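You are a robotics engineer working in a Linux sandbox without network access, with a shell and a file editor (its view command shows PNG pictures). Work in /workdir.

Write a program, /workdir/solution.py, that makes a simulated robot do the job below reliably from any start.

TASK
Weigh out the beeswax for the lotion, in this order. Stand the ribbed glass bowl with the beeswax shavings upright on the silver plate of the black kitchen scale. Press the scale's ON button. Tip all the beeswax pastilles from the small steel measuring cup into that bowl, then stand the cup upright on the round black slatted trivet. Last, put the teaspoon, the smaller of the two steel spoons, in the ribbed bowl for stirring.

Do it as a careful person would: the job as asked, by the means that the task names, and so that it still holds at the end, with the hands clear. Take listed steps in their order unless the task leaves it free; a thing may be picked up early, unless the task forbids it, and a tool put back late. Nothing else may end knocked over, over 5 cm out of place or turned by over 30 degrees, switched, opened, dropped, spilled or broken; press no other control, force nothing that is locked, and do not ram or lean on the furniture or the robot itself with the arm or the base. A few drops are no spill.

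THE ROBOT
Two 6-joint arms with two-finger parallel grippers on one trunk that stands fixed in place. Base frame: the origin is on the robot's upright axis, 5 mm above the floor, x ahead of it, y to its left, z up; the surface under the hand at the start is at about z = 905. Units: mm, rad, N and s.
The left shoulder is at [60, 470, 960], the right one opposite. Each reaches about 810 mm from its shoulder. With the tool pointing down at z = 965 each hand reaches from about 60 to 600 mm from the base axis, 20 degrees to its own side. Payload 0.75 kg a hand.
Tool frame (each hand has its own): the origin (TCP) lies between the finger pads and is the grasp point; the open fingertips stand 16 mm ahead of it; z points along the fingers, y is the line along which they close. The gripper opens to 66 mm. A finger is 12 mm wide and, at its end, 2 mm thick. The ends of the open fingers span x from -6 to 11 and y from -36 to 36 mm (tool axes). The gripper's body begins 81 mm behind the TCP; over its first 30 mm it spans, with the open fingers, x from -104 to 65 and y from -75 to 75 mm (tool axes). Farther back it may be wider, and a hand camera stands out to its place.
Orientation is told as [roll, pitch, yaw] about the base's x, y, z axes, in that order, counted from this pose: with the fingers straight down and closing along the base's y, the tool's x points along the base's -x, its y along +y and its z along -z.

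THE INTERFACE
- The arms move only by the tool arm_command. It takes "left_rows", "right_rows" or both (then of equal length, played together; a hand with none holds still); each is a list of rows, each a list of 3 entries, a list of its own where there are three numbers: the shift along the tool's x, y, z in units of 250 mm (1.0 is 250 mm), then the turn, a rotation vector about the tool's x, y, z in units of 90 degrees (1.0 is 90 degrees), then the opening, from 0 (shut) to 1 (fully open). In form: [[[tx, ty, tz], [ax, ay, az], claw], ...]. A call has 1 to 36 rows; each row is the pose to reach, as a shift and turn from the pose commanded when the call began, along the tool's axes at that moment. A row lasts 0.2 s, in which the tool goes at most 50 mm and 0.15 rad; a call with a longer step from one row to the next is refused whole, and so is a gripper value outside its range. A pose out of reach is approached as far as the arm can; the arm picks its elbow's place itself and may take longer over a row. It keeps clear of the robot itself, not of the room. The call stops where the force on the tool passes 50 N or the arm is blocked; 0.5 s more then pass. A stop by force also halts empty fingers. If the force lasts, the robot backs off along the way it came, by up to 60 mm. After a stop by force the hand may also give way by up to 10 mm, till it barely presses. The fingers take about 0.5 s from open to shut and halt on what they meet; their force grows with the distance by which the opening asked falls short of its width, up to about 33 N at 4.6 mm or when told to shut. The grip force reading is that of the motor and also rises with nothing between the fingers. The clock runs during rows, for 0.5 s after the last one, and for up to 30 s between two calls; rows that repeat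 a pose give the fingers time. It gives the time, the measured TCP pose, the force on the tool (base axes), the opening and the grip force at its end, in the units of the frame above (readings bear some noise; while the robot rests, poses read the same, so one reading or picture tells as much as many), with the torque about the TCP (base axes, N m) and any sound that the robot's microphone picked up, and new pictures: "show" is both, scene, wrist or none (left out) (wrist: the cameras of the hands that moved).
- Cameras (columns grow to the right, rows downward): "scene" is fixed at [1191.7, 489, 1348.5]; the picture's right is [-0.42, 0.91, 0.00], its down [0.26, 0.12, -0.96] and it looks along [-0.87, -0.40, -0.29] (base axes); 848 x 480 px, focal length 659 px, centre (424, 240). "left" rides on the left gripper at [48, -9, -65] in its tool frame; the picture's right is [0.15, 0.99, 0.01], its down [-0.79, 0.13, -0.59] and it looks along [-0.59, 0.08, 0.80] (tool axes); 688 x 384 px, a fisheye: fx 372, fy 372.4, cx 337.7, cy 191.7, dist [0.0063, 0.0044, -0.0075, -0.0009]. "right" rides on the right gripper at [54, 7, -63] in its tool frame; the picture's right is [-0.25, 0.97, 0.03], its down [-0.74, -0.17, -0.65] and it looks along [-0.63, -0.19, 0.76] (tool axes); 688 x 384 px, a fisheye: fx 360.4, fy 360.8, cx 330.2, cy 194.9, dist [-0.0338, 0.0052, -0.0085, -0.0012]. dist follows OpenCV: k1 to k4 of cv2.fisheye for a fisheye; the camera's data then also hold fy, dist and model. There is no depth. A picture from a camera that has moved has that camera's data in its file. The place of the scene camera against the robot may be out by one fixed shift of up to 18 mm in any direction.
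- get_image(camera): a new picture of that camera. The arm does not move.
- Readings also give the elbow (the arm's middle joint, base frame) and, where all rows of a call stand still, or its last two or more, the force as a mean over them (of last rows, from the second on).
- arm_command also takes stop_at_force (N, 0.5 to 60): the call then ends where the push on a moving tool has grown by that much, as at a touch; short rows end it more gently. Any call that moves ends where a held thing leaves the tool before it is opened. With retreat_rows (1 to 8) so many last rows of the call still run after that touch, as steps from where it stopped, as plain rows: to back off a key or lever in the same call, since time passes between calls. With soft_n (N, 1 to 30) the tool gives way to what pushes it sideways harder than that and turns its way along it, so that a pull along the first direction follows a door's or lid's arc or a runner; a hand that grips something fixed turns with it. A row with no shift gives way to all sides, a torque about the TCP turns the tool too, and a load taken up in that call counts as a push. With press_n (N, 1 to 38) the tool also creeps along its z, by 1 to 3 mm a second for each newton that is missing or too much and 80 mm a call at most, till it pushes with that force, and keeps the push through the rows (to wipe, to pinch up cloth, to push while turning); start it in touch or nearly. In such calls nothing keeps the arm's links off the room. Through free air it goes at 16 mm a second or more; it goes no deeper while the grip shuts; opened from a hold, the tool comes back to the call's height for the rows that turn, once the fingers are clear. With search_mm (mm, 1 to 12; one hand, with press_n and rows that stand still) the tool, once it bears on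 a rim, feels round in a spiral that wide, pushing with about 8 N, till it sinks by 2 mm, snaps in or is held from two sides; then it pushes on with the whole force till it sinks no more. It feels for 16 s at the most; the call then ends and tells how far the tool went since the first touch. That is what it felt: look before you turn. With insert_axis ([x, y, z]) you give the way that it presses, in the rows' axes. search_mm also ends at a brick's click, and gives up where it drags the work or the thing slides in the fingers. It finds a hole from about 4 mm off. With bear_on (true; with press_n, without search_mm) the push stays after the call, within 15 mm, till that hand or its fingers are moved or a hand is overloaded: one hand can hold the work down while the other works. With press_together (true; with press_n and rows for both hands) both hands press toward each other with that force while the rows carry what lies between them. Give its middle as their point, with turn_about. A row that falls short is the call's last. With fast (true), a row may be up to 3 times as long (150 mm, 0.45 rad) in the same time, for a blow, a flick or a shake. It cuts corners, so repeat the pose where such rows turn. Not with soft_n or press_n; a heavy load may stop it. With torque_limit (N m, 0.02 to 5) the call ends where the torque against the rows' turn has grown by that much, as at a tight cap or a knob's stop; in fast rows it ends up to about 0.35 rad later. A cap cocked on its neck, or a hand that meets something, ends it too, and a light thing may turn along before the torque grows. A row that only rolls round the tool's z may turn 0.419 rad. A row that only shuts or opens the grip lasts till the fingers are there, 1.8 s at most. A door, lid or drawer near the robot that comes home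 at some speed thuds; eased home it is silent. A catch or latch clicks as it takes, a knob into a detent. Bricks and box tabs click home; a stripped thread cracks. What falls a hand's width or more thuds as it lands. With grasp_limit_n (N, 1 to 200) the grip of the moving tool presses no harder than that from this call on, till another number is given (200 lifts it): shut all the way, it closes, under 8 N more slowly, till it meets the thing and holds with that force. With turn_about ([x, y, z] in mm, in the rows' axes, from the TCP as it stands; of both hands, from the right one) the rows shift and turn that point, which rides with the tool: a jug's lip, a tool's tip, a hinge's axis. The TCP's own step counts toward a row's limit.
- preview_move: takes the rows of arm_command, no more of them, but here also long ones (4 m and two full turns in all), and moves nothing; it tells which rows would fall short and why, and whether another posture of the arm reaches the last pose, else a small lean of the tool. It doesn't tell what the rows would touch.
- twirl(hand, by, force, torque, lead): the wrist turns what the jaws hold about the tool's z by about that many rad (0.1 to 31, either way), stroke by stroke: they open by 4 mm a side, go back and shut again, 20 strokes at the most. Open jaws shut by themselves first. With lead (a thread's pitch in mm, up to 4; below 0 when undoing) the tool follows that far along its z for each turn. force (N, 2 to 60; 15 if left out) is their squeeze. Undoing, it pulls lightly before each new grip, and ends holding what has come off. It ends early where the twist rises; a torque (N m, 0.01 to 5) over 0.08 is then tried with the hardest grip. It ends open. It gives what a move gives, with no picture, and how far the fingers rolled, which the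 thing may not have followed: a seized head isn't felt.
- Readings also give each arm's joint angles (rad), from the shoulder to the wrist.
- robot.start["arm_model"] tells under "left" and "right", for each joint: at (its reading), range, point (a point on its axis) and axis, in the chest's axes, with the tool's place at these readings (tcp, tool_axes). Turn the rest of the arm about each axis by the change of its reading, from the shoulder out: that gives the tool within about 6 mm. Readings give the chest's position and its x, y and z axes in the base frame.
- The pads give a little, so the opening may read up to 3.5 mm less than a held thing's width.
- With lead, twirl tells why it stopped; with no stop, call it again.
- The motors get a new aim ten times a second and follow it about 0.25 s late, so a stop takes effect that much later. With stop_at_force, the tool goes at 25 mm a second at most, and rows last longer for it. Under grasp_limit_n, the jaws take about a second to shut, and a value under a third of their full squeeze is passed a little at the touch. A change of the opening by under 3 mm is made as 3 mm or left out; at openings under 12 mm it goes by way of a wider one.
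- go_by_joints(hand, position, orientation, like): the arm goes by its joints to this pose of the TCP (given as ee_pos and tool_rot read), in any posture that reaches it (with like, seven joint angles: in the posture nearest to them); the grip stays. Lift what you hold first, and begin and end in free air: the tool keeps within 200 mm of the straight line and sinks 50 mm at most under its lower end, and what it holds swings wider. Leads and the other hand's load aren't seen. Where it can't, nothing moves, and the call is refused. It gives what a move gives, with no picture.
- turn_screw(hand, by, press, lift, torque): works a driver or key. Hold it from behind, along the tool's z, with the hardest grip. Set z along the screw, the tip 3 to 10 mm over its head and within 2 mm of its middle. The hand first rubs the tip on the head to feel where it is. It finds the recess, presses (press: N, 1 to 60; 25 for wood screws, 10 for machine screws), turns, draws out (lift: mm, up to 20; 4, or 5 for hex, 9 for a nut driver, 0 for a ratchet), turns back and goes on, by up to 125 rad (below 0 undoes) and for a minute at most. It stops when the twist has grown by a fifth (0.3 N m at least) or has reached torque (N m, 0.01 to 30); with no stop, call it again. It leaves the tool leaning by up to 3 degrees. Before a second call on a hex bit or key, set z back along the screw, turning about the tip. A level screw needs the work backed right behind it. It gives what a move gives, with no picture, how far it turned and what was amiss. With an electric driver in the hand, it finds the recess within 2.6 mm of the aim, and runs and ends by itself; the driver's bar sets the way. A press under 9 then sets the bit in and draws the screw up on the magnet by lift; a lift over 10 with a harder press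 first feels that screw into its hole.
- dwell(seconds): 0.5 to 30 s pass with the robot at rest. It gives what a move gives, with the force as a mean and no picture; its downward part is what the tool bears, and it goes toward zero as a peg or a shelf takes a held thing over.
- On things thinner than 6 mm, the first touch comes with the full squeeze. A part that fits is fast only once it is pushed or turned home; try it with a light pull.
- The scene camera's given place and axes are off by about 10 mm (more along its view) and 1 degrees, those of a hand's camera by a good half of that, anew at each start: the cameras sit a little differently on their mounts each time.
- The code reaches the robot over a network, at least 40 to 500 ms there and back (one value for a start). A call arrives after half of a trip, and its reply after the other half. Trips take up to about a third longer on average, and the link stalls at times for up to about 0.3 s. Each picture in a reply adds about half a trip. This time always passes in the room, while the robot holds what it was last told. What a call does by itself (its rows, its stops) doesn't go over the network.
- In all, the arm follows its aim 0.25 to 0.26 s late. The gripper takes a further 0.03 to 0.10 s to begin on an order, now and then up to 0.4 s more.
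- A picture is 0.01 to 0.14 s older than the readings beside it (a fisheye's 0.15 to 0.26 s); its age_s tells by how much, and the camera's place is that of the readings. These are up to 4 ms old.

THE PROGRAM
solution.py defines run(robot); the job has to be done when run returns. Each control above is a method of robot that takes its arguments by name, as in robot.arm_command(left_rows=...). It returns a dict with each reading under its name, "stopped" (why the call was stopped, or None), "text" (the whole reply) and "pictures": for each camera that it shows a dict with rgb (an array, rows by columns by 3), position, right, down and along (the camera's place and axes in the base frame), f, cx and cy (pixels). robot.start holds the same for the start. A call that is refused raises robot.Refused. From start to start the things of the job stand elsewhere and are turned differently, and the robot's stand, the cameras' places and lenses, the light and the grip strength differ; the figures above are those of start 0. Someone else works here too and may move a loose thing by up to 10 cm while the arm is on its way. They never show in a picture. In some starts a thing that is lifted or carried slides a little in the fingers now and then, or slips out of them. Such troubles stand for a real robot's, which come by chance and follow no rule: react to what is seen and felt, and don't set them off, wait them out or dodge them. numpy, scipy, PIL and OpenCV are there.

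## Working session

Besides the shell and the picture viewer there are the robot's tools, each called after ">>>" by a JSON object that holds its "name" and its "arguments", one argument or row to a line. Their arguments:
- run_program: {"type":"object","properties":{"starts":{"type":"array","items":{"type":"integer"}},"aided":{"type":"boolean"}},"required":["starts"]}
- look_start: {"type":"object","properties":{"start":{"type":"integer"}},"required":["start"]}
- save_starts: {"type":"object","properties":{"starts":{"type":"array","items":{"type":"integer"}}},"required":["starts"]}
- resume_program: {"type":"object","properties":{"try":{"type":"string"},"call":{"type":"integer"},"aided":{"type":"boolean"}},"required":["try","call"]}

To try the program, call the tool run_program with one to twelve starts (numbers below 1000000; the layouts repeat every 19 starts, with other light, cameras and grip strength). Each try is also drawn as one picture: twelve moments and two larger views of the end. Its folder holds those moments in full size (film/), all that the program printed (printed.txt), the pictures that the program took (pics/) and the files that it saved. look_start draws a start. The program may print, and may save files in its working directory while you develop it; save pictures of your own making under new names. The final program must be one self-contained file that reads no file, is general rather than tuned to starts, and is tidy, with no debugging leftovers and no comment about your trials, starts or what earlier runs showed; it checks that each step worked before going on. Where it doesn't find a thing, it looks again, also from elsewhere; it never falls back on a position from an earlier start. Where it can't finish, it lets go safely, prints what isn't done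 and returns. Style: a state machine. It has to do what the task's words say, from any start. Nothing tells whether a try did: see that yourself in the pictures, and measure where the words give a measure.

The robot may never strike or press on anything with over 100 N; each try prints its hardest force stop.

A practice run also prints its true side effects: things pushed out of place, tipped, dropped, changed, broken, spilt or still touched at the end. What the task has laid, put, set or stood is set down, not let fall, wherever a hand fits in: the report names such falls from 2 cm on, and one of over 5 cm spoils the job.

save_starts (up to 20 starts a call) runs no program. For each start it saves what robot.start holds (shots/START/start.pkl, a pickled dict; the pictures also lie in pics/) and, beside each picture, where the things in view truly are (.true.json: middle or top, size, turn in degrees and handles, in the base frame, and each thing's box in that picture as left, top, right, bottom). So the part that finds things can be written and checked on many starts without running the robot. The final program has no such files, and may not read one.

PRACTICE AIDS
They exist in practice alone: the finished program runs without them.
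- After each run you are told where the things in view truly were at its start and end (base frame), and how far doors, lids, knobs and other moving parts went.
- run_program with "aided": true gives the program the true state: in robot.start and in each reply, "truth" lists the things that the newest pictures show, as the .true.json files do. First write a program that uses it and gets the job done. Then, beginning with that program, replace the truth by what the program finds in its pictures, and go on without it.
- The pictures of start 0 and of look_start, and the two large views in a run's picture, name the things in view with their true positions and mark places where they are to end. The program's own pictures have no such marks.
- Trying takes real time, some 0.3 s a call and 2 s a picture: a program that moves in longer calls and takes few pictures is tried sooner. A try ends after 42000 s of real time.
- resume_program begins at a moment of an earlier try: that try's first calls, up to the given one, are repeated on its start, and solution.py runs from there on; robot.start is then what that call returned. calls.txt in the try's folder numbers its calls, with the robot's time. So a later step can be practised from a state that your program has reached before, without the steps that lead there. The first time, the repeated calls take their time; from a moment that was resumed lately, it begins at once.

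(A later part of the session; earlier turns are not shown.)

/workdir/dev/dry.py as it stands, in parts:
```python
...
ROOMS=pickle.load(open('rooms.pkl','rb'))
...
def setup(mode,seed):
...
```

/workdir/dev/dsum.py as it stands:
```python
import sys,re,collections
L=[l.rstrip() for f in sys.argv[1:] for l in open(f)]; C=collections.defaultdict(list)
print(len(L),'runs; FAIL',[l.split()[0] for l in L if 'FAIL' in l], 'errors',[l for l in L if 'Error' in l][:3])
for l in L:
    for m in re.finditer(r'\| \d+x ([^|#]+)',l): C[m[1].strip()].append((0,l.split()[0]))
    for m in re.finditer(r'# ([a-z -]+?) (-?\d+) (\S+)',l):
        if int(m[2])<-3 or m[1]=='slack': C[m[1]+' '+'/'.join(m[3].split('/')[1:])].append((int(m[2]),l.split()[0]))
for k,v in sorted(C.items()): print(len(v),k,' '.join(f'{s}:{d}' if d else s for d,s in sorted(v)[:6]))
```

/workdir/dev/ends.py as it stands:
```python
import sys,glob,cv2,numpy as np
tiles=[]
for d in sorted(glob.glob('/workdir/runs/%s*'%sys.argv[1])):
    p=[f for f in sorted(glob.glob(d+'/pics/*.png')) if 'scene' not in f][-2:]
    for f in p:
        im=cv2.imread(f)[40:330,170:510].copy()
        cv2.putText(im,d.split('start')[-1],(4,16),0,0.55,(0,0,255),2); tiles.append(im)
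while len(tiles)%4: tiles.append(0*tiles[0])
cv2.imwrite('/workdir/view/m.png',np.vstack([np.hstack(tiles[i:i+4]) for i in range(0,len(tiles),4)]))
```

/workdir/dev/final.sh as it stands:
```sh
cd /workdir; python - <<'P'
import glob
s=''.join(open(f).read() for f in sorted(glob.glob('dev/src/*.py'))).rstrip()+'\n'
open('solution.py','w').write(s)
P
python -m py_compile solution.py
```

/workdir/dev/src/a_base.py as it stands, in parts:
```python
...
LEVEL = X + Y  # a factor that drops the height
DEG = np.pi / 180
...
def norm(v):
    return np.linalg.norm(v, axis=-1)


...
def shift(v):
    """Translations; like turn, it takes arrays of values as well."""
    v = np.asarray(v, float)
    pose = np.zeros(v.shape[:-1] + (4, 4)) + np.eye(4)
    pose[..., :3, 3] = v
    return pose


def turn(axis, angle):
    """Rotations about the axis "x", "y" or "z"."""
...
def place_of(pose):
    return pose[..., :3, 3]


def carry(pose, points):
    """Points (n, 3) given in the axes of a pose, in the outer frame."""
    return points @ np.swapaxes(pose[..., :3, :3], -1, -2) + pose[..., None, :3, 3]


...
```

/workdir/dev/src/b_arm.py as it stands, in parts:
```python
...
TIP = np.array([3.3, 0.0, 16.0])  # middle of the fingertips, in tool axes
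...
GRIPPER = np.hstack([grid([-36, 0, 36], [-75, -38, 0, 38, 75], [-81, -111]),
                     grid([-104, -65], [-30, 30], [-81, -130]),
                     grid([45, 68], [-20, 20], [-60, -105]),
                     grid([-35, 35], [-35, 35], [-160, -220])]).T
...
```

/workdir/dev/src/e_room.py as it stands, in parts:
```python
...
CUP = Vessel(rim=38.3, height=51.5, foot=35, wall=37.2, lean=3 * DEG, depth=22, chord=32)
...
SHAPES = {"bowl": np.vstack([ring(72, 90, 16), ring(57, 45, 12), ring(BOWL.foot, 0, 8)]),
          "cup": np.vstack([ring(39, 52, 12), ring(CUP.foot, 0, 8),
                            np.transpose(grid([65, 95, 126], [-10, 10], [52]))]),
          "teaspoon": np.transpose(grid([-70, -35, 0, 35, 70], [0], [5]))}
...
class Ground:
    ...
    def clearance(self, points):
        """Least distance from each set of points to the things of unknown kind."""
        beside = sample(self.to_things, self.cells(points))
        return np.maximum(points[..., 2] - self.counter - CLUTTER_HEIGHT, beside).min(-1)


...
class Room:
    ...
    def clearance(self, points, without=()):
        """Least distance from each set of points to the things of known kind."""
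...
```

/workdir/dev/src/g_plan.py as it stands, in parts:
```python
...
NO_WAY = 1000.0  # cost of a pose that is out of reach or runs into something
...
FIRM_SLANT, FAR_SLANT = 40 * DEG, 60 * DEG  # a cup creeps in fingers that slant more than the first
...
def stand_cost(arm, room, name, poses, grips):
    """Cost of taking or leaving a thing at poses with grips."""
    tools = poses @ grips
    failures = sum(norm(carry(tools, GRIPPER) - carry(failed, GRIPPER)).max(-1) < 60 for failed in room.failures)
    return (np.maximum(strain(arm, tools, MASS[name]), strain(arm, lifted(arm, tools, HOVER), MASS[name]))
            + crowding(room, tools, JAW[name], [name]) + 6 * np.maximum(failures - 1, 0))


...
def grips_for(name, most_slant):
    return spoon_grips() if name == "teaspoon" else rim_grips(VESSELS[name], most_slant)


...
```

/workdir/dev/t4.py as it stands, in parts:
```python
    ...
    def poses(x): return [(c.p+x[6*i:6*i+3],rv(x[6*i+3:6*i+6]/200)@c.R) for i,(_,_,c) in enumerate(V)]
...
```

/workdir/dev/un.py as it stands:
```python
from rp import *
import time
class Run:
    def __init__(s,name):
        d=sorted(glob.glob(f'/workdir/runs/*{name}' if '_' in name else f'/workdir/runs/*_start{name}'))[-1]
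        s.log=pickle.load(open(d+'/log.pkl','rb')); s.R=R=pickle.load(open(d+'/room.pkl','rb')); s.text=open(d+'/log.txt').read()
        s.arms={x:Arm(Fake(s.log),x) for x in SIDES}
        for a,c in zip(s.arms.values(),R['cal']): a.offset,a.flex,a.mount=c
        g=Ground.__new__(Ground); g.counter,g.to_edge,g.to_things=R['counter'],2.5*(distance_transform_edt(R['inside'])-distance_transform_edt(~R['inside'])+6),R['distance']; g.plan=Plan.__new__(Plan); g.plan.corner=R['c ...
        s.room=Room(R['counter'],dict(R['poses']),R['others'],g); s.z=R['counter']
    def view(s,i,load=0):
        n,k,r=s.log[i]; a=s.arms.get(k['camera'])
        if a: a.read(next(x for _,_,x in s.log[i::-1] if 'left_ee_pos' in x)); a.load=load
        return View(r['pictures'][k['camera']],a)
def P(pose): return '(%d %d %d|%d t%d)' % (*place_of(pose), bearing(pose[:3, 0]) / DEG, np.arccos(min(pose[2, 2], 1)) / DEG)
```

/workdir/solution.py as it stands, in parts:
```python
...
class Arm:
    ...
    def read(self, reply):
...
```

View /workdir/view/m.png

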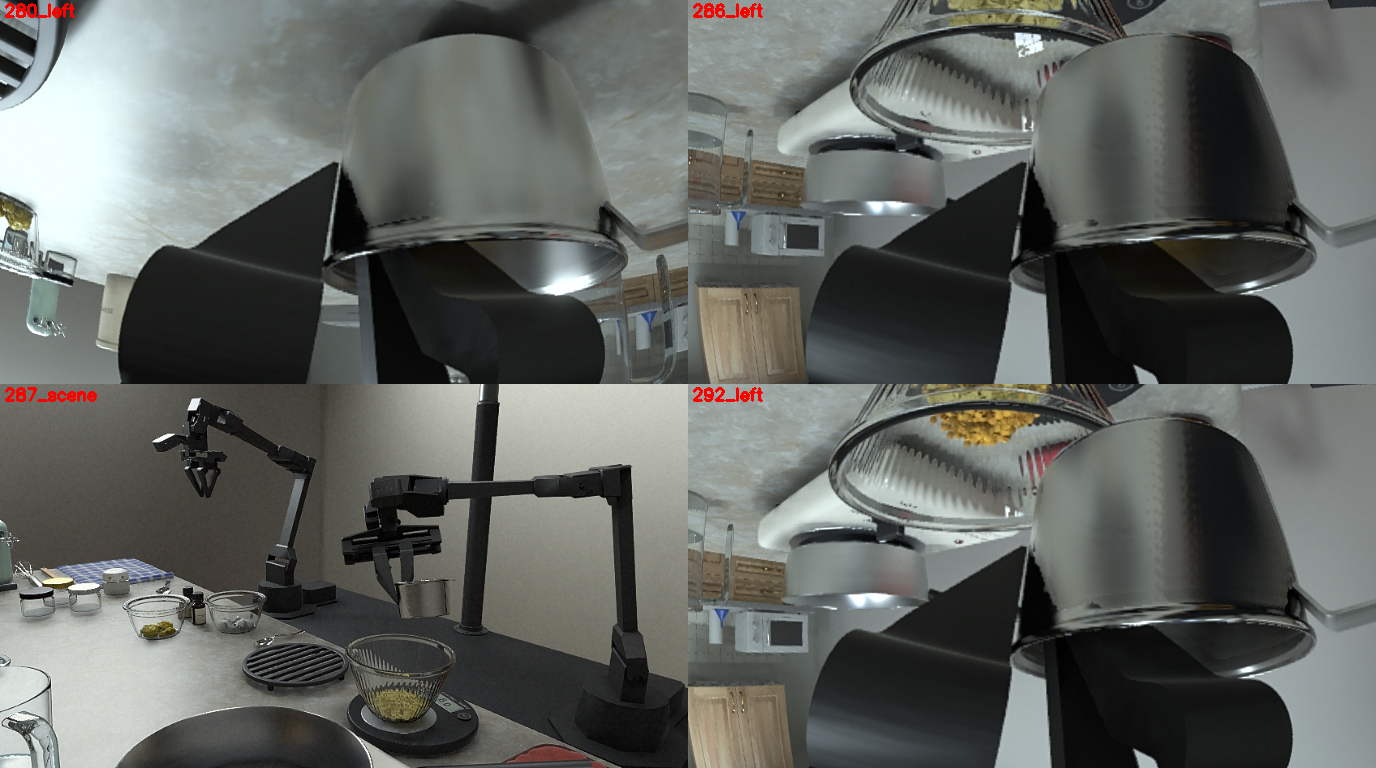

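```bash
cd /workdir/dev && sleep 570; python dsum.py a0.txt a1.txt
```

```text
55 runs; FAIL ['122', '170', '109'] errors []
1 POUR: there is no way to carry the cup 122
2 POUR: there is no way to pour 142 148
2 TAKE_CUP: there is no way to take the cup 109 170
1 hand-plain bowl grasp/line/follow 130:-4
2 held-bowl convey/line/follow 132:-8 140:-7
1 held-bowl grasp/line/follow 122:-10
```

```bash
sleep 575
```

```text
(no output)
```

```bash
sleep 575
```

```text
(no output)
```

```bash
cd /workdir/dev && sleep 570; python dsum.py a0.txt a1.txt; grep -h '|' a0.txt a1.txt | cut -c1-220 | head -20
```

```text
168 runs; FAIL ['122', '170', '280', '109'] errors []
2 POUR: there is no way to carry the cup 122 220
7 POUR: there is no way to pour 142 148 151 153 201 224
1 TAKE_CUP: there is no way to carry the cup 147
3 TAKE_CUP: there is no way to take the cup 109 170 280
1 hand-cup grasp/line/follow 167:-4
1 hand-cup let_go/line/follow 224:-4
3 hand-plain bowl grasp/line/follow 225:-11 145:-9 130:-4
5 held-bowl convey/line/follow 184:-20 147:-13 220:-9 132:-8 140:-7
1 held-bowl grasp/line/follow 122:-10
1 held-bowl run/lay_teaspoon/travel 145:-5
122 L8 FAIL bR0 cR2 cR4 cR2 cR3 118s | 6x POUR: there is no way to carry the cup # hand-bowl -1 grasp/grasp/approach/travel # held-bowl -10 grasp/grasp/line/follow
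142 L9 ok bR0 cL2 cL0 tR1 33s | 1x POUR: there is no way to pour
148 L15 ok bR0 cR0 tR0 13s | 1x POUR: there is no way to pour
170 L18 FAIL bR0 87s | 6x TAKE_CUP: there is no way to take the cup
220 L11 ok bL0 cL0 cL0 tL1 19s | 2x POUR: there is no way to carry the cup # held-bowl -9 pour/convey/line/follow
224 L15 ok bR0 cR0 tR2 tR0 14s | 1x POUR: there is no way to pour # hand-cup -4 set_down/let_go/line/follow
262 L15 ok bR0 cR0 tR0 16s | 1x POUR: there is no way to pour
280 L14 FAIL bR0 112s | 6x TAKE_CUP: there is no way to take the cup
109 L14 FAIL bR0 79s | 6x TAKE_CUP: there is no way to take the cup
147 L14 ok bR0 cL4 cL2 cL0 tR0 46s | 1x TAKE_CUP: there is no way to carry the cup # held-bowl -13 bring_over/convey/line/follow
151 L18 ok bR0 cL1 cL0 tR2 26s | 1x POUR: there is no way to pour
153 L1 ok bR0 cL3 cL0 tR1 26s | 1x POUR: there is no way to pour
201 L11 ok bL0 cL0 tL1 51s | 1x POUR: there is no way to pour
```

```bash
cd /workdir/dev && pkill -f dry.py; cat > r24.py <<'E'
from dry import *
for seed in (122,170,280,109,220,184,147,132,140):
    job=setup('all',seed); r=job.room; c=r.poses['cup']
    r2=replace(r,poses={**r.poses,'bowl':r.poses['scale']})
    print(seed,'cup',P(c),'scale',P(r.poses['scale']),'reach',[round(norm((place_of(c)-a.shoulder)*LEVEL)) for a in job.arms],'free',[round(float(r2.clearance(carry(c,SHAPES['cup'])+h*Z,['cup','scale','trivet']))) for h in (0,22,45)], 'orig reach',min(round(norm((place_of(ROOMS[seed%19][1]['poses']['cup'])-a.shoulder)*LEVEL)) for a in job.arms))
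print(sorted(min(round(norm((place_of(R['poses']['cup'])-a.shoulder)*LEVEL)) for a in job.arms) for _,R in ROOMS.values()))
print(sorted(round(norm((place_of(R['poses']['cup']-R['poses']['scale']))*LEVEL)) for _,R in ROOMS.values()))
E
python r24.py
```

```text
122 cup (643 -127 899|158 t0) scale (470 -96 919|0 t0) reach [835, 677] free [-2, -9, -13] orig reach 674
170 cup (692 33 904|-114 t0) scale (470 -18 923|-4 t0) reach [769, 808] free [116, 110, 103] orig reach 704
280 cup (683 23 917|-83 t0) scale (464 20 936|5 t0) reach [767, 796] free [126, 119, 112] orig reach 733
109 cup (677 15 917|118 t0) scale (464 20 936|5 t0) reach [767, 786] free [120, 113, 106] orig reach 733
220 cup (611 153 902|-150 t0) scale (424 116 922|14 t0) reach [635, 832] free [19, 12, 6] orig reach 623
184 cup (548 252 912|-145 t0) scale (410 134 930|-4 t0) reach [535, 872] free [0, -7, -11] orig reach 553
147 cup (640 33 917|-163 t0) scale (464 20 936|5 t0) reach [727, 769] free [0, -7, -12] orig reach 733
132 cup (648 27 904|-144 t0) scale (470 -18 923|-4 t0) reach [736, 771] free [18, 11, 4] orig reach 704
140 cup (621 90 912|-154 t0) scale (412 78 932|-12 t0) reach [677, 793] free [41, 34, 27] orig reach 664
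[526, 553, 605, 623, 651, 660, 664, 666, 674, 691, 701, 704, 705, 707, 711, 723, 727, 733, 745]
[171, 182, 206, 215, 219, 225, 226, 227, 227, 232, 250, 279, 285, 291, 297, 318, 338, 370, 409]
```

```bash
cd /workdir/dev && cat > r25.py <<'E'
from dry import *
job=setup('all',12); r=job.room; a=job.arms[0]; print(a.upper,a.fore,a.hand,a.shoulder)
r.poses={}; r.others=[]; r.ground.to_things=r.ground.to_things*0+300
for name in ('cup','bowl','teaspoon'):
  grips,lk=grips_for(name,FAR_SLANT)
  for z in (902,920):
    r.counter=z; out=[]
    for h in range(0,181,30):
        best=0
        for d in range(520,860,5):
            p=shift(a.shoulder*LEVEL+z*Z)@turn('z',-.6)@shift(d*X)@turn('z',h*DEG)
            if (lk+stand_cost(a,r,name,p,grips)).min()<NO_WAY: best=d
        out.append(best)
    print(name,z,out)
for n in ('bowl','teaspoon','scale','trivet'): print(n,sorted(min(round(norm((place_of(R['poses'][n])-a.shoulder)*LEVEL)) for a in job.arms) for _,R in ROOMS.values()))
print('cupmid',sorted(min(round(norm((place_of(R['poses']['cup']@shift(43*X))-a.shoulder)*LEVEL)) for a in job.arms) for _,R in ROOMS.values()))
print('handle',sorted(min(round(norm((place_of(R['poses']['cup']@shift(85*X))-a.shoulder)*LEVEL)) for a in job.arms) for _,R in ROOMS.values()))
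E
python r25.py
```

```text
305.88097358286274 300.005949940997 199.7085125877212 [ 59.9 470.2 960. ]
cup 902 [760, 760, 760, 760, 760, 760, 755]
cup 920 [755, 755, 755, 755, 755, 755, 750]
bowl 902 [750, 750, 750, 750, 750, 750, 750]
bowl 920 [750, 750, 750, 750, 750, 750, 750]
teaspoon 902 [750, 755, 705, 640, 690, 725, 715]
teaspoon 920 [745, 750, 700, 635, 685, 720, 710]
bowl [427, 485, 496, 505, 532, 534, 535, 541, 557, 561, 561, 571, 573, 576, 585, 605, 609, 615, 658]
teaspoon [265, 274, 352, 358, 363, 378, 397, 430, 438, 453, 484, 491, 501, 502, 505, 509, 528, 534, 547]
scale [338, 354, 357, 377, 398, 412, 412, 486, 487, 508, 523, 527, 555, 558, 588, 603, 604, 607, 610]
trivet [288, 293, 295, 302, 337, 359, 378, 390, 434, 435, 458, 461, 467, 475, 484, 487, 524, 544, 559]
cupmid [501, 563, 581, 609, 625, 653, 671, 673, 690, 696, 697, 701, 702, 703, 704, 706, 713, 718, 728]
handle [478, 521, 569, 611, 616, 631, 640, 641, 661, 662, 678, 685, 691, 722, 730, 740, 740, 742, 752]
```

```bash
cd /workdir/dev && pgrep -fc dry.py; grep -n "FAR_SLANT\|105 \* DEG" src/*.py | cut -c1-170; cat > r25.py <<'E'
from dry import *
job=setup('all',12); r=job.room; a=job.arms[0]
r.poses={}; r.others=[]; r.ground.to_things=r.ground.to_things*0+300; name='cup'; r.counter=z=912
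for sl in (60,65,70):
    grips,lk=grips_for(name,sl*DEG); best=0
    for d in range(720,860,3):
        p=shift(a.shoulder*LEVEL+z*Z)@turn('z',-.6)@shift(d*X)@turn('z',150*DEG); c=lk+stand_cost(a,r,name,p,grips)
        if c.min()<NO_WAY: best=d; t=p@grips[c.argmin()]
    print(sl,best,'body over counter',(carry(t,GRIPPER)[:,2].min()-z).round(),'tip under rim',(CUP.height+z-(t@shift(TIP))[2,3]).round(1))
E
python r25.py
```

```text
0
src/g_plan.py:14:FIRM_SLANT, FAR_SLANT = 40 * DEG, 60 * DEG  # a cup creeps in fingers that slant more than the first
src/g_plan.py:158:             + 2 * short_of(np.abs(wrap(lip - fingertips)), 105 * DEG, 70 * DEG))  # may hold pastilles back
src/g_plan.py:201:    grips, liking = grips_for(name, FIRM_SLANT if target == "bowl" else FAR_SLANT)
src/g_plan.py:216:    grips, liking = grips_for(name, FAR_SLANT)
60 759 body over counter 22.0 tip under rim 10.7
65 771 body over counter 16.0 tip under rim 7.7
70 780 body over counter 11.0 tip under rim 4.8
```

```bash
cd /workdir && sh dev/final.sh && diff dev/final_v1.py solution.py | grep '^>' | cut -c1-130; python - <<'E'
import ast,re,collections
s=open('/workdir/solution.py').read(); t=ast.parse(s)
words=collections.Counter(re.findall(r'[A-Za-z_]\w*',re.sub(r'#.*','',s)))
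defs={n.name for n in ast.walk(t) if isinstance(n,(ast.FunctionDef,ast.ClassDef,ast.alias)) and n.name!='numpy'}|{n.id for n in ast.walk(t) if isinstance(n,ast.Name)and isinstance(n.ctx,ast.Store)}
print([d for d in defs if words[d]<2 and d.upper() not in words], len(s.splitlines()), max(map(len,s.splitlines())), 'open(' in s)
E
```

```text
>         """Joint angles with the shoulder, then the elbow, turned back until the hand is above a height."""
>             q[..., 2] -= 0.01 * (low & (q[..., 1] <= -0.9))
>             q[..., 1] -= 0.01 * (low & (q[..., 1] > -0.9))
>     failures: list = field(default_factory=list)  # tool poses of the grips that have just failed
> SPOON_SLOPES = np.array([27, 23, 31, 35]) * DEG  # the best one first
>     failures = sum(norm(carry(tools, GRIPPER) - carry(failed, GRIPPER)).max(-1) < 60 for failed in room.failures)
>             + crowding(room, tools, JAW[name], [name]) + 6 * np.maximum(failures - 1, 0))
> 
> 
> def hover_options(arm, tool):
>     """Tool poses from which to come down to a grip, from behind it to over it, and their costs."""
>     fractions = np.linspace(0, 1, 6)
>     tools = between(lifted(arm, tool @ shift(-60 * Z), 12), lifted(arm, tool, HOVER), fractions)
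>     return tools, fractions + short_of(arm.slack(tools), 0.25, 0)
> def spoon_options(arm, room, grip, slopes=SPOON_SLOPES):
>     """Poses of the teaspoon in the bowl with its handle on the rim, and their costs."""
>     azimuth, slope, roll = grid(around(36), slopes, np.arange(-16, 17, 8) * DEG)
>     poses = (shift(place_of(room.poses["bowl"])) @ turn("z", azimuth) @ shift([-BOWL.rim, 0, BOWL.height - 1.3])
>              @ turn("y", slope) @ shift(54.4 * X) @ turn("x", roll))
>                    + 3 * short_of(free, 25, 5) + (np.abs(roll) / 12 + np.abs(slope - SPOON_SLOPES[0]) / 4) / DEG)
> 
> 
> def crept(grip, angle):
>     """A grip after the thing has turned between the fingertips."""
>     return grip @ shift(TIP) @ turn("y", angle) @ shift(-TIP)
>         loose = pour_options(arm, room, crept(grip, 16 * DEG), LEANS[2])[1].min()
>         return firm + 0.5 * np.clip(loose - firm - 2, 0, 8) + min(to_trivet, NEW_GRIP)
>     return max(spoon_options(arm, room, crept(grip, angle), SPOON_SLOPES[0])[1].min() for angle in (-2 * DEG, 2 * DEG))
>     return tools, (3 * (crowded.max(1) - crowded[:, 0]) + 2 * crowded[:, -1] + 0.4 * strain(arm, tools[:, -1])
>         """Repeat the state, unless a thing is lost, its grip has failed twice or an earlier part has come undone."""
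>             self.room.failures.append(self.hold.origin @ self.hold.first_grip)
>             return state if len(self.room.failures) < 2 else self.next_part()
>         way = cheapest(pour_options(arm, self.room, grip), "to pour")
>         arm.travel(cheapest(hover_options(arm, tool), f"to the {name}"), self.room.counter + 140)
>         self.room.failures.append(self.room.poses[name] @ grip)  # until the thing is held
>         self.room.failures.clear()
[] 1798 119 False
```

>>> {"name": "run_program", "arguments": {
  "starts": [4000,4001,4002,4003,4004,4005,4006]
}}

```text
start 4000: the program ran to its end; ended at 512 s after 265 calls; force stops 0; side effects: none; picture: runs/031_start4000/film.png
truly, at the start (base frame, mm): ribbed glass bowl middle [620.0, 224.0, 956.0], turned 80.0 degrees; scale plate top [429.0, 374.0, 931.0], turned -92.0 degrees; scale power button middle [356.0, 423.0, 930.0], slid to -0.0 (shut 0.0, open 2.0); measuring cup middle [626.0, 509.0, 937.0], turned -168.0 degrees; trivet top [367.0, 616.0, 929.0], turned 61.0 degrees; teaspoon middle [321.0, 194.0, 917.0], turned -157.0 degrees; scale tare button middle [353.0, 329.0, 930.0], slid to -0.0 (shut 0.0, open 2.0); kitchen scale middle [407.0, 374.0, 921.0], turned -92.0 degrees; trivet middle [367.0, 616.0, 920.0], turned 61.0 degrees; tea towel middle [447.0, -564.0, 914.0], its own corners [[341.0, -736.0, 912.0], [346.0, -734.0, 914.0], [345.0, -727.0, 915.0], [344.0, -723.0, 917.0]], 26% lying open; spoon middle [396.0, -293.0, 920.0], turned 68.0 degrees; hot plate dial middle [567.0, 677.0, 979.0], turned to 0.0 degrees (shut 0.0, open 165.0); silicone spatula middle [604.0, -573.0, 917.0], turned 93.0 degrees; lotion jar lid middle [639.0, -326.0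, 958.0], turned -47.0 degrees; lotion jar middle [639.0, -326.0, 936.0], turned -47.0 degrees; left beater middle [720.0, -414.0, 1060.0], turned to 0.0 degrees (shut 0.0, open 360.0)
truly, at the end (base frame, mm): ribbed glass bowl middle [433.0, 372.0, 975.0], turned 85.0 degrees; scale plate top [429.0, 374.0, 931.0], turned -92.0 degrees; scale power button middle [356.0, 423.0, 930.0], slid to -0.0 (shut 0.0, open 2.0); measuring cup middle [331.0, 603.0, 955.0], turned -162.0 degrees; trivet top [367.0, 616.0, 929.0], turned 61.0 degrees; teaspoon middle [450.0, 367.0, 984.0], turned 170.0 degrees; scale tare button middle [353.0, 329.0, 930.0], slid to -0.0 (shut 0.0, open 2.0); kitchen scale middle [407.0, 374.0, 921.0], turned -92.0 degrees; trivet middle [367.0, 616.0, 920.0], turned 61.0 degrees; tea towel middle [447.0, -564.0, 914.0], its own corners [[341.0, -736.0, 912.0], [346.0, -734.0, 914.0], [345.0, -727.0, 915.0], [344.0, -723.0, 917.0]], 26% lying open; spoon middle [396.0, -293.0, 920.0], turned 68.0 degrees; hot plate dial middle [567.0, 677.0, 979.0], turned to 0.0 degrees (shut 0.0, open 165.0); silicone spatula middle [604.0, -573.0, 917.0], turned 93.0 degrees; lotion jar lid middle [639.0, -326.0, 958.0], turned -47.0 degrees; left beater middle [720.0, -414.0, 1060.0], turned to 0.0 degrees (shut 0.0, open 360.0); whisk middle [667.0, -560.0, 938.0], turned -87.0 degrees
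truly, parts that move: scale power button slides from 0 (shut) to 2 (open) mm: -0 at the start, -0 to 1.5 on the way, -0 at the end; scale tare button slides from 0 (shut) to 2 (open) mm: -0 at the start, -0 to -0 on the way, -0 at the end; hot plate dial turns from 0 (shut) to 165 (open) degrees: 0 at the start, 0 to 0 on the way, 0 at the end; left beater turns from 0 (shut) to 360 (open) degrees: 0 at the start, 0 to 0 on the way, 0 at the end; timer dial turns from 0 (shut) to 355 (open) degrees: 0 at the start, 0 to 0 on the way, 0 at the end; mixer switch slides from 0 (shut) to 9 (open) mm: -0 at the start, -0 to -0 on the way, -0 at the end; right beater turns from 0 (shut) to 360 (open) degrees: -0 at the start, -0 to -0 on the way, -0 at the end; top island chest drawer slides from 0 (shut) to 475 (open) mm: 0 at the start, 0 to 0 on the way, 0 at the end
The job is done.

start 4001: the program ran to its end; ended at 487 s after 260 calls; force stops 0; side effects: none; picture: runs/031_start4001/film.png
truly, at the start (base frame, mm): ribbed glass bowl middle [497.0, -34.0, 952.0], turned -84.0 degrees; scale plate top [422.0, 121.0, 926.0], turned -74.0 degrees; scale power button middle [338.0, 146.0, 926.0], slid to -0.0 (shut 0.0, open 2.0); measuring cup middle [619.0, 203.0, 933.0], turned 59.0 degrees; trivet top [332.0, 353.0, 925.0], turned -109.0 degrees; teaspoon middle [352.0, -27.0, 914.0], turned 19.0 degrees; pot holder middle [335.0, 563.0, 913.0], turned -91.0 degrees; trivet middle [332.0, 353.0, 916.0], turned -109.0 degrees; spoon middle [408.0, -524.0, 915.0], turned 84.0 degrees; tea tree bottle cap middle [417.0, -259.0, 967.0], turned -94.0 degrees; hot plate dial middle [548.0, 462.0, 974.0], turned to 0.0 degrees (shut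 0.0, open 165.0); timer dial middle [538.0, -555.0, 954.0], turned to 0.0 degrees (shut 0.0, open 355.0); tea tree oil bottle middle [417.0, -259.0, 938.0], turned -94.0 degrees; kitchen timer middle [538.0, -555.0, 924.0], turned -99.0 degrees; lavender bottle cap middle [457.0, -216.0, 967.0], turned -46.0 degrees; lavender oil bottle middle [457.0, -216.0, 938.0], turned -46.0 degrees
truly, at the end (base frame, mm): ribbed glass bowl middle [419.0, 121.0, 971.0], turned -90.0 degrees; scale plate top [422.0, 121.0, 926.0], turned -74.0 degrees; scale power button middle [338.0, 146.0, 926.0], slid to -0.0 (shut 0.0, open 2.0); measuring cup middle [288.0, 365.0, 951.0], turned 138.0 degrees; trivet top [332.0, 353.0, 925.0], turned -109.0 degrees; teaspoon middle [425.0, 104.0, 981.0], turned 110.0 degrees; pot holder middle [335.0, 563.0, 913.0], turned -91.0 degrees; trivet middle [332.0, 353.0, 916.0], turned -109.0 degrees; spoon middle [408.0, -524.0, 915.0], turned 84.0 degrees; tea tree bottle cap middle [417.0, -259.0, 967.0], turned -94.0 degrees; hot plate dial middle [548.0, 462.0, 974.0], turned to 0.0 degrees (shut 0.0, open 165.0); timer dial middle [538.0, -555.0, 954.0], turned to 0.0 degrees (shut 0.0, open 355.0); tea tree oil bottle middle [417.0, -259.0, 938.0], turned -94.0 degrees; kitchen timer middle [538.0, -555.0, 924.0], turned -99.0 degrees; lavender bottle cap middle [457.0, -216.0, 967.0], turned -46.0 degrees; lavender oil bottle middle [457.0, -216.0, 938.0], turned -46.0 degrees
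truly, parts that move: scale power button slides from 0 (shut) to 2 (open) mm: -0 at the start, -0 to 1.5 on the way, -0 at the end; hot plate dial turns from 0 (shut) to 165 (open) degrees: 0 at the start, 0 to 0 on the way, 0 at the end; timer dial turns from 0 (shut) to 355 (open) degrees: 0 at the start, 0 to 0 on the way, 0 at the end; scale tare button slides from 0 (shut) to 2 (open) mm: -0 at the start, -0 to -0 on the way, -0 at the end; top island chest drawer slides from 0 (shut) to 475 (open) mm: 0 at the start, 0 to 0 on the way, 0 at the end
The job is done.

start 4002: the program ran to its end; ended at 669 s after 318 calls; force stops 0; side effects: none; picture: runs/031_start4002/film.png
truly, at the start (base frame, mm): ribbed glass bowl middle [445.0, -59.0, 953.0], turned -92.0 degrees; scale plate top [386.0, 104.0, 928.0], turned -101.0 degrees; scale power button middle [322.0, 164.0, 928.0], slid to -0.0 (shut 0.0, open 2.0); measuring cup middle [576.0, 136.0, 934.0], turned 165.0 degrees; trivet top [336.0, 373.0, 926.0], turned 18.0 degrees; teaspoon middle [299.0, -27.0, 916.0], turned 12.0 degrees; spoon middle [295.0, -527.0, 917.0], turned 69.0 degrees; tea tree bottle cap middle [393.0, -321.0, 969.0], turned -70.0 degrees; trivet middle [336.0, 373.0, 917.0], turned 18.0 degrees; timer dial middle [418.0, -581.0, 956.0], turned to 0.0 degrees (shut 0.0, open 355.0); kitchen timer middle [418.0, -581.0, 926.0], turned -107.0 degrees; tea tree oil bottle middle [393.0, -321.0, 940.0], turned -70.0 degrees; pot holder middle [384.0, 615.0, 914.0], turned -79.0 degrees; lotion jar lid middle [529.0, -483.0, 955.0], turned -52.0 degrees; lavender bottle cap middle [358.0, -229.0, 969.0], turned -94.0 degrees; hot plate dial middle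 [560.0, 426.0, 976.0], turned to 0.0 degrees (shut 0.0, open 165.0)
truly, at the end (base frame, mm): ribbed glass bowl middle [389.0, 105.0, 973.0], turned -91.0 degrees; scale power button middle [322.0, 164.0, 928.0], slid to -0.0 (shut 0.0, open 2.0); measuring cup middle [370.0, 393.0, 952.0], turned 29.0 degrees; trivet top [336.0, 372.0, 926.0], turned 18.0 degrees; teaspoon middle [401.0, 90.0, 982.0], turned 117.0 degrees; spoon middle [295.0, -527.0, 917.0], turned 69.0 degrees; tea tree bottle cap middle [393.0, -321.0, 969.0], turned -70.0 degrees; timer dial middle [418.0, -581.0, 956.0], turned to 0.0 degrees (shut 0.0, open 355.0); trivet middle [336.0, 372.0, 917.0], turned 18.0 degrees; kitchen timer middle [418.0, -581.0, 926.0], turned -107.0 degrees; tea tree oil bottle middle [393.0, -321.0, 940.0], turned -70.0 degrees; pot holder middle [384.0, 615.0, 914.0], turned -79.0 degrees; lotion jar lid middle [529.0, -483.0, 955.0], turned -52.0 degrees; lavender bottle cap middle [358.0, -229.0, 969.0], turned -94.0 degrees; hot plate dial middle [560.0, 426.0, 976.0], turned to 0.0 degrees (shut 0.0, open 165.0); lotion jar middle [529.0, -483.0, 933.0], turned -52.0 degrees
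truly, parts that move: scale power button slides from 0 (shut) to 2 (open) mm: -0 at the start, -0 to 1.5 on the way, -0 at the end; timer dial turns from 0 (shut) to 355 (open) degrees: 0 at the start, 0 to 0 on the way, 0 at the end; hot plate dial turns from 0 (shut) to 165 (open) degrees: 0 at the start, 0 to 0 on the way, 0 at the end; scale tare button slides from 0 (shut) to 2 (open) mm: -0 at the start, -0 to -0 on the way, -0 at the end; left beater turns from 0 (shut) to 360 (open) degrees: 0 at the start, 0 to 0 on the way, 0 at the end; right beater turns from 0 (shut) to 360 (open) degrees: -0 at the start, -0 to -0 on the way, -0 at the end
LAY_TEASPOON: the left arm was stopped: stopped in row 6 (left hand): the held thing left the tool; the commanded pose is now the measured one
The job is done.

start 4003: the program ran to its end; ended at 651 s after 266 calls; force stops 0; side effects: none; picture: runs/031_start4003/film.png
truly, at the start (base frame, mm): ribbed glass bowl middle [493.0, -45.0, 956.0], turned -84.0 degrees; scale plate top [418.0, 134.0, 931.0], turned -95.0 degrees; scale power button middle [348.0, 187.0, 931.0], slid to -0.0 (shut 0.0, open 2.0); measuring cup middle [625.0, 305.0, 937.0], turned 31.0 degrees; trivet top [349.0, 387.0, 929.0], turned 16.0 degrees; teaspoon middle [346.0, -19.0, 918.0], turned -156.0 degrees; trivet middle [349.0, 387.0, 920.0], turned 16.0 degrees; spoon middle [408.0, -537.0, 920.0], turned 78.0 degrees; pot holder middle [325.0, 622.0, 917.0], turned -98.0 degrees; tea tree bottle cap middle [470.0, -296.0, 972.0], turned -81.0 degrees; hot plate dial middle [547.0, 450.0, 979.0], turned to 0.0 degrees (shut 0.0, open 165.0); lavender bottle cap middle [425.0, -242.0, 972.0], turned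 -88.0 degrees; timer dial middle [532.0, -566.0, 959.0], turned to 0.0 degrees (shut 0.0, open 355.0); tea tree oil bottle middle [470.0, -296.0, 943.0], turned -81.0 degrees; lavender oil bottle middle [425.0, -242.0, 943.0], turned -88.0 degrees; kitchen timer middle [532.0, -566.0, 928.0], turned -99.0 degrees
truly, at the end (base frame, mm): ribbed glass bowl middle [425.0, 135.0, 976.0], turned -81.0 degrees; scale plate top [418.0, 134.0, 931.0], turned -95.0 degrees; scale power button middle [348.0, 187.0, 931.0], slid to -0.0 (shut 0.0, open 2.0); measuring cup middle [371.0, 345.0, 955.0], turned -59.0 degrees; trivet top [351.0, 385.0, 929.0], turned 16.0 degrees; teaspoon middle [439.0, 147.0, 984.0], turned -143.0 degrees; trivet middle [351.0, 385.0, 920.0], turned 16.0 degrees; spoon middle [408.0, -537.0, 920.0], turned 78.0 degrees; pot holder middle [325.0, 622.0, 917.0], turned -98.0 degrees; hot plate dial middle [547.0, 450.0, 979.0], turned to 0.0 degrees (shut 0.0, open 165.0); tea tree bottle cap middle [470.0, -296.0, 972.0], turned -81.0 degrees; timer dial middle [532.0, -566.0, 959.0], turned to 0.0 degrees (shut 0.0, open 355.0); lavender bottle cap middle [425.0, -242.0, 972.0], turned -88.0 degrees; tea tree oil bottle middle [470.0, -296.0, 943.0], turned -81.0 degrees; kitchen timer middle [532.0, -566.0, 928.0], turned -99.0 degrees; lavender oil bottle middle [425.0, -242.0, 943.0], turned -88.0 degrees
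truly, parts that move: scale power button slides from 0 (shut) to 2 (open) mm: -0 at the start, -0 to 1.5 on the way, -0 at the end; hot plate dial turns from 0 (shut) to 165 (open) degrees: 0 at the start, 0 to 0 on the way, 0 at the end; timer dial turns from 0 (shut) to 355 (open) degrees: 0 at the start, 0 to 0 on the way, 0 at the end; scale tare button slides from 0 (shut) to 2 (open) mm: -0 at the start, -0 to -0 on the way, -0 at the end
The job is done.

start 4004: the program ran to its end; ended at 627 s after 309 calls; force stops 0; side effects: none; picture: runs/031_start4004/film.png
truly, at the start (base frame, mm): ribbed glass bowl middle [512.0, -173.0, 965.0], turned -94.0 degrees; scale plate top [469.0, 24.0, 939.0], turned -84.0 degrees; scale power button middle [391.0, 63.0, 939.0], slid to -0.0 (shut 0.0, open 2.0); measuring cup middle [639.0, 78.0, 946.0], turned 179.0 degrees; trivet top [434.0, 243.0, 938.0], turned 78.0 degrees; teaspoon middle [367.0, -134.0, 927.0], turned 10.0 degrees; tea tree bottle cap middle [413.0, -392.0, 980.0], turned -145.0 degrees; lavender bottle cap middle [409.0, -340.0, 980.0], turned -102.0 degrees; tea tree oil bottle middle [413.0, -392.0, 951.0], turned -145.0 degrees; lavender oil bottle middle [409.0, -340.0, 951.0], turned -102.0 degrees; spoon middle [351.0, -640.0, 928.0], turned 65.0 degrees; pot holder middle [473.0, 513.0, 926.0], turned -76.0 degrees; coconut oil bowl middle [399.0, -247.0, 954.0], turned -94.0 degrees; timer dial middle [460.0, -693.0, 967.0], turned to 0.0 degrees (shut 0.0, open 355.0); coconut oil lump middle [421.0, -258.0, 932.0]; coconut oil lump middle [390.0, -234.0, 932.0]
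truly, at the end (base frame, mm): ribbed glass bowl middle [467.0, 26.0, 984.0], turned -57.0 degrees; scale plate top [469.0, 24.0, 939.0], turned -84.0 degrees; scale power button middle [391.0, 63.0, 939.0], slid to -0.0 (shut 0.0, open 2.0); measuring cup middle [411.0, 277.0, 964.0], turned 126.0 degrees; trivet top [434.0, 242.0, 938.0], turned 78.0 degrees; teaspoon middle [484.0, 33.0, 999.0], turned -165.0 degrees; tea tree bottle cap middle [413.0, -392.0, 980.0], turned -145.0 degrees; lavender bottle cap middle [409.0, -340.0, 980.0], turned -102.0 degrees; tea tree oil bottle middle [413.0, -392.0, 951.0], turned -145.0 degrees; lavender oil bottle middle [409.0, -340.0, 951.0], turned -102.0 degrees; spoon middle [351.0, -640.0, 928.0], turned 65.0 degrees; pot holder middle [473.0, 513.0, 926.0], turned -76.0 degrees; coconut oil bowl middle [399.0, -247.0, 954.0], turned -94.0 degrees; coconut oil lump middle [409.0, -273.0, 931.0]; coconut oil lump middle [421.0, -258.0, 932.0]; timer dial middle [460.0, -693.0, 967.0], turned to 0.0 degrees (shut 0.0, open 355.0)
truly, parts that move: scale power button slides from 0 (shut) to 2 (open) mm: -0 at the start, -0 to 0.9 on the way, -0 at the end; timer dial turns from 0 (shut) to 355 (open) degrees: 0 at the start, 0 to 0 on the way, 0 at the end; hot plate dial turns from 0 (shut) to 165 (open) degrees: 0 at the start, 0 to 0 on the way, 0 at the end; scale tare button slides from 0 (shut) to 2 (open) mm: -0 at the start, -0 to -0 on the way, -0 at the end
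The job is done.

start 4005: the program ran to its end; ended at 562 s after 263 calls; force stops 0; side effects: none; picture: runs/031_start4005/film.png
truly, at the start (base frame, mm): ribbed glass bowl middle [552.0, -376.0, 957.0], turned -84.0 degrees; scale plate top [411.0, 42.0, 931.0], turned -96.0 degrees; scale power button middle [342.0, 96.0, 931.0], slid to -0.0 (shut 0.0, open 2.0); measuring cup middle [666.0, -102.0, 938.0], turned 62.0 degrees; trivet top [442.0, -201.0, 930.0], turned 136.0 degrees; teaspoon middle [399.0, -356.0, 919.0], turned 6.0 degrees; coconut oil bowl middle [454.0, -469.0, 946.0], turned -84.0 degrees; coconut oil lump middle [443.0, -458.0, 925.0]; coconut oil lump middle [441.0, -490.0, 923.0]; coconut oil lump middle [469.0, -494.0, 923.0]; lavender bottle cap middle [507.0, -562.0, 972.0], turned -64.0 degrees; coconut oil lump middle [478.0, -477.0, 924.0]; tea tree bottle cap middle [495.0, -625.0, 972.0], turned -71.0 degrees; pot holder middle [385.0, 291.0, 918.0], turned -75.0 degrees; lavender oil bottle middle [507.0, -562.0, 943.0], turned -64.0 degrees; tea tree oil bottle middle [495.0, -625.0, 943.0], turned -71.0 degrees
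truly, at the end (base frame, mm): ribbed glass bowl middle [411.0, 44.0, 976.0], turned -40.0 degrees; scale plate top [411.0, 42.0, 931.0], turned -96.0 degrees; scale power button middle [342.0, 96.0, 931.0], slid to -0.0 (shut 0.0, open 2.0); measuring cup middle [474.0, -174.0, 956.0], turned 32.0 degrees; trivet top [442.0, -201.0, 930.0], turned 136.0 degrees; teaspoon middle [419.0, 66.0, 988.0], turned -110.0 degrees; coconut oil bowl middle [454.0, -469.0, 946.0], turned -84.0 degrees; coconut oil lump middle [443.0, -458.0, 925.0]; coconut oil lump middle [441.0, -490.0, 923.0]; lavender bottle cap middle [507.0, -562.0, 972.0], turned -64.0 degrees; coconut oil lump middle [469.0, -494.0, 923.0]; coconut oil lump middle [478.0, -477.0, 924.0]; tea tree bottle cap middle [495.0, -625.0, 972.0], turned -71.0 degrees; lavender oil bottle middle [507.0, -562.0, 943.0], turned -64.0 degrees; pot holder middle [385.0, 291.0, 918.0], turned -75.0 degrees; tea tree oil bottle middle [495.0, -625.0, 943.0], turned -71.0 degrees
truly, parts that move: scale power button slides from 0 (shut) to 2 (open) mm: -0 at the start, -0 to 1.5 on the way, -0 at the end; hot plate dial turns from 0 (shut) to 165 (open) degrees: 0 at the start, 0 to 0 on the way, 0 at the end; scale tare button slides from 0 (shut) to 2 (open) mm: -0 at the start, -0 to -0 on the way, -0 at the end; top island chest drawer slides from 0 (shut) to 475 (open) mm: 0 at the start, 0 to 0 on the way, 0 at the end; second island chest drawer slides from 0 (shut) to 475 (open) mm: 0 at the start, 0 to 0 on the way, 0 at the end
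The job is done.

start 4006: the program ran to its end; ended at 537 s after 265 calls; force stops 0; side effects: none; picture: runs/031_start4006/film.png
truly, at the start (base frame, mm): ribbed glass bowl middle [563.0, -411.0, 960.0], turned 1.0 degrees; scale plate top [420.0, -264.0, 935.0], turned -97.0 degrees; scale power button middle [352.0, -208.0, 934.0], slid to -0.0 (shut 0.0, open 2.0); measuring cup middle [748.0, -324.0, 941.0], turned -8.0 degrees; trivet top [381.0, -11.0, 933.0], turned -59.0 degrees; teaspoon middle [321.0, -407.0, 922.0], turned 4.0 degrees; coconut oil bowl middle [343.0, -522.0, 949.0], turned -95.0 degrees; coconut oil lump middle [333.0, -508.0, 928.0]; lavender bottle cap middle [380.0, -606.0, 976.0], turned -76.0 degrees; coconut oil lump middle [325.0, -540.0, 926.0]; coconut oil lump middle [364.0, -533.0, 928.0]; coconut oil lump middle [352.0, -548.0, 927.0]; tea tree bottle cap middle [320.0, -655.0, 976.0], turned -82.0 degrees; lavender oil bottle middle [380.0, -606.0, 947.0], turned -76.0 degrees; scale tare button middle [341.0, -302.0, 934.0], slid to -0.0 (shut 0.0, open 2.0); tea tree oil bottle middle [320.0, -655.0, 947.0], turned -82.0 degrees
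truly, at the end (base frame, mm): ribbed glass bowl middle [421.0, -266.0, 979.0], turned 5.0 degrees; scale plate top [420.0, -264.0, 935.0], turned -97.0 degrees; scale power button middle [352.0, -208.0, 934.0], slid to -0.0 (shut 0.0, open 2.0); measuring cup middle [412.0, 18.0, 959.0], turned 50.0 degrees; trivet top [383.0, -9.0, 933.0], turned -59.0 degrees; teaspoon middle [407.0, -255.0, 988.0], turned -41.0 degrees; coconut oil bowl middle [343.0, -522.0, 949.0], turned -95.0 degrees; lavender bottle cap middle [380.0, -606.0, 976.0], turned -76.0 degrees; coconut oil lump middle [333.0, -508.0, 928.0]; coconut oil lump middle [325.0, -540.0, 926.0]; coconut oil lump middle [364.0, -533.0, 928.0]; coconut oil lump middle [352.0, -548.0, 927.0]; tea tree bottle cap middle [320.0, -655.0, 976.0], turned -82.0 degrees; lavender oil bottle middle [380.0, -606.0, 947.0], turned -76.0 degrees; scale tare button middle [341.0, -302.0, 934.0], slid to -0.0 (shut 0.0, open 2.0); tea tree oil bottle middle [320.0, -655.0, 947.0], turned -82.0 degrees
truly, parts that move: scale power button slides from 0 (shut) to 2 (open) mm: -0 at the start, -0 to 1.5 on the way, -0 at the end; scale tare button slides from 0 (shut) to 2 (open) mm: -0 at the start, -0 to -0 on the way, -0 at the end; hot plate dial turns from 0 (shut) to 165 (open) degrees: 0 at the start, 0 to 0 on the way, 0 at the end; top island chest drawer slides from 0 (shut) to 475 (open) mm: 0 at the start, 0 to 0 on the way, 0 at the end
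The job is done.
```

```bash
cd /workdir && cmp solution.py runs/031_start4000/solution.py && cp solution.py dev/final_v2.py && python dev/ends.py 031 && python -c "
import cv2; im=cv2.imread('view/m.png'); cv2.imwrite('view/m.png',cv2.resize(im,None,fx=.75,fy=.75,interpolation=cv2.INTER_AREA))"
```

```text
(no output)
```

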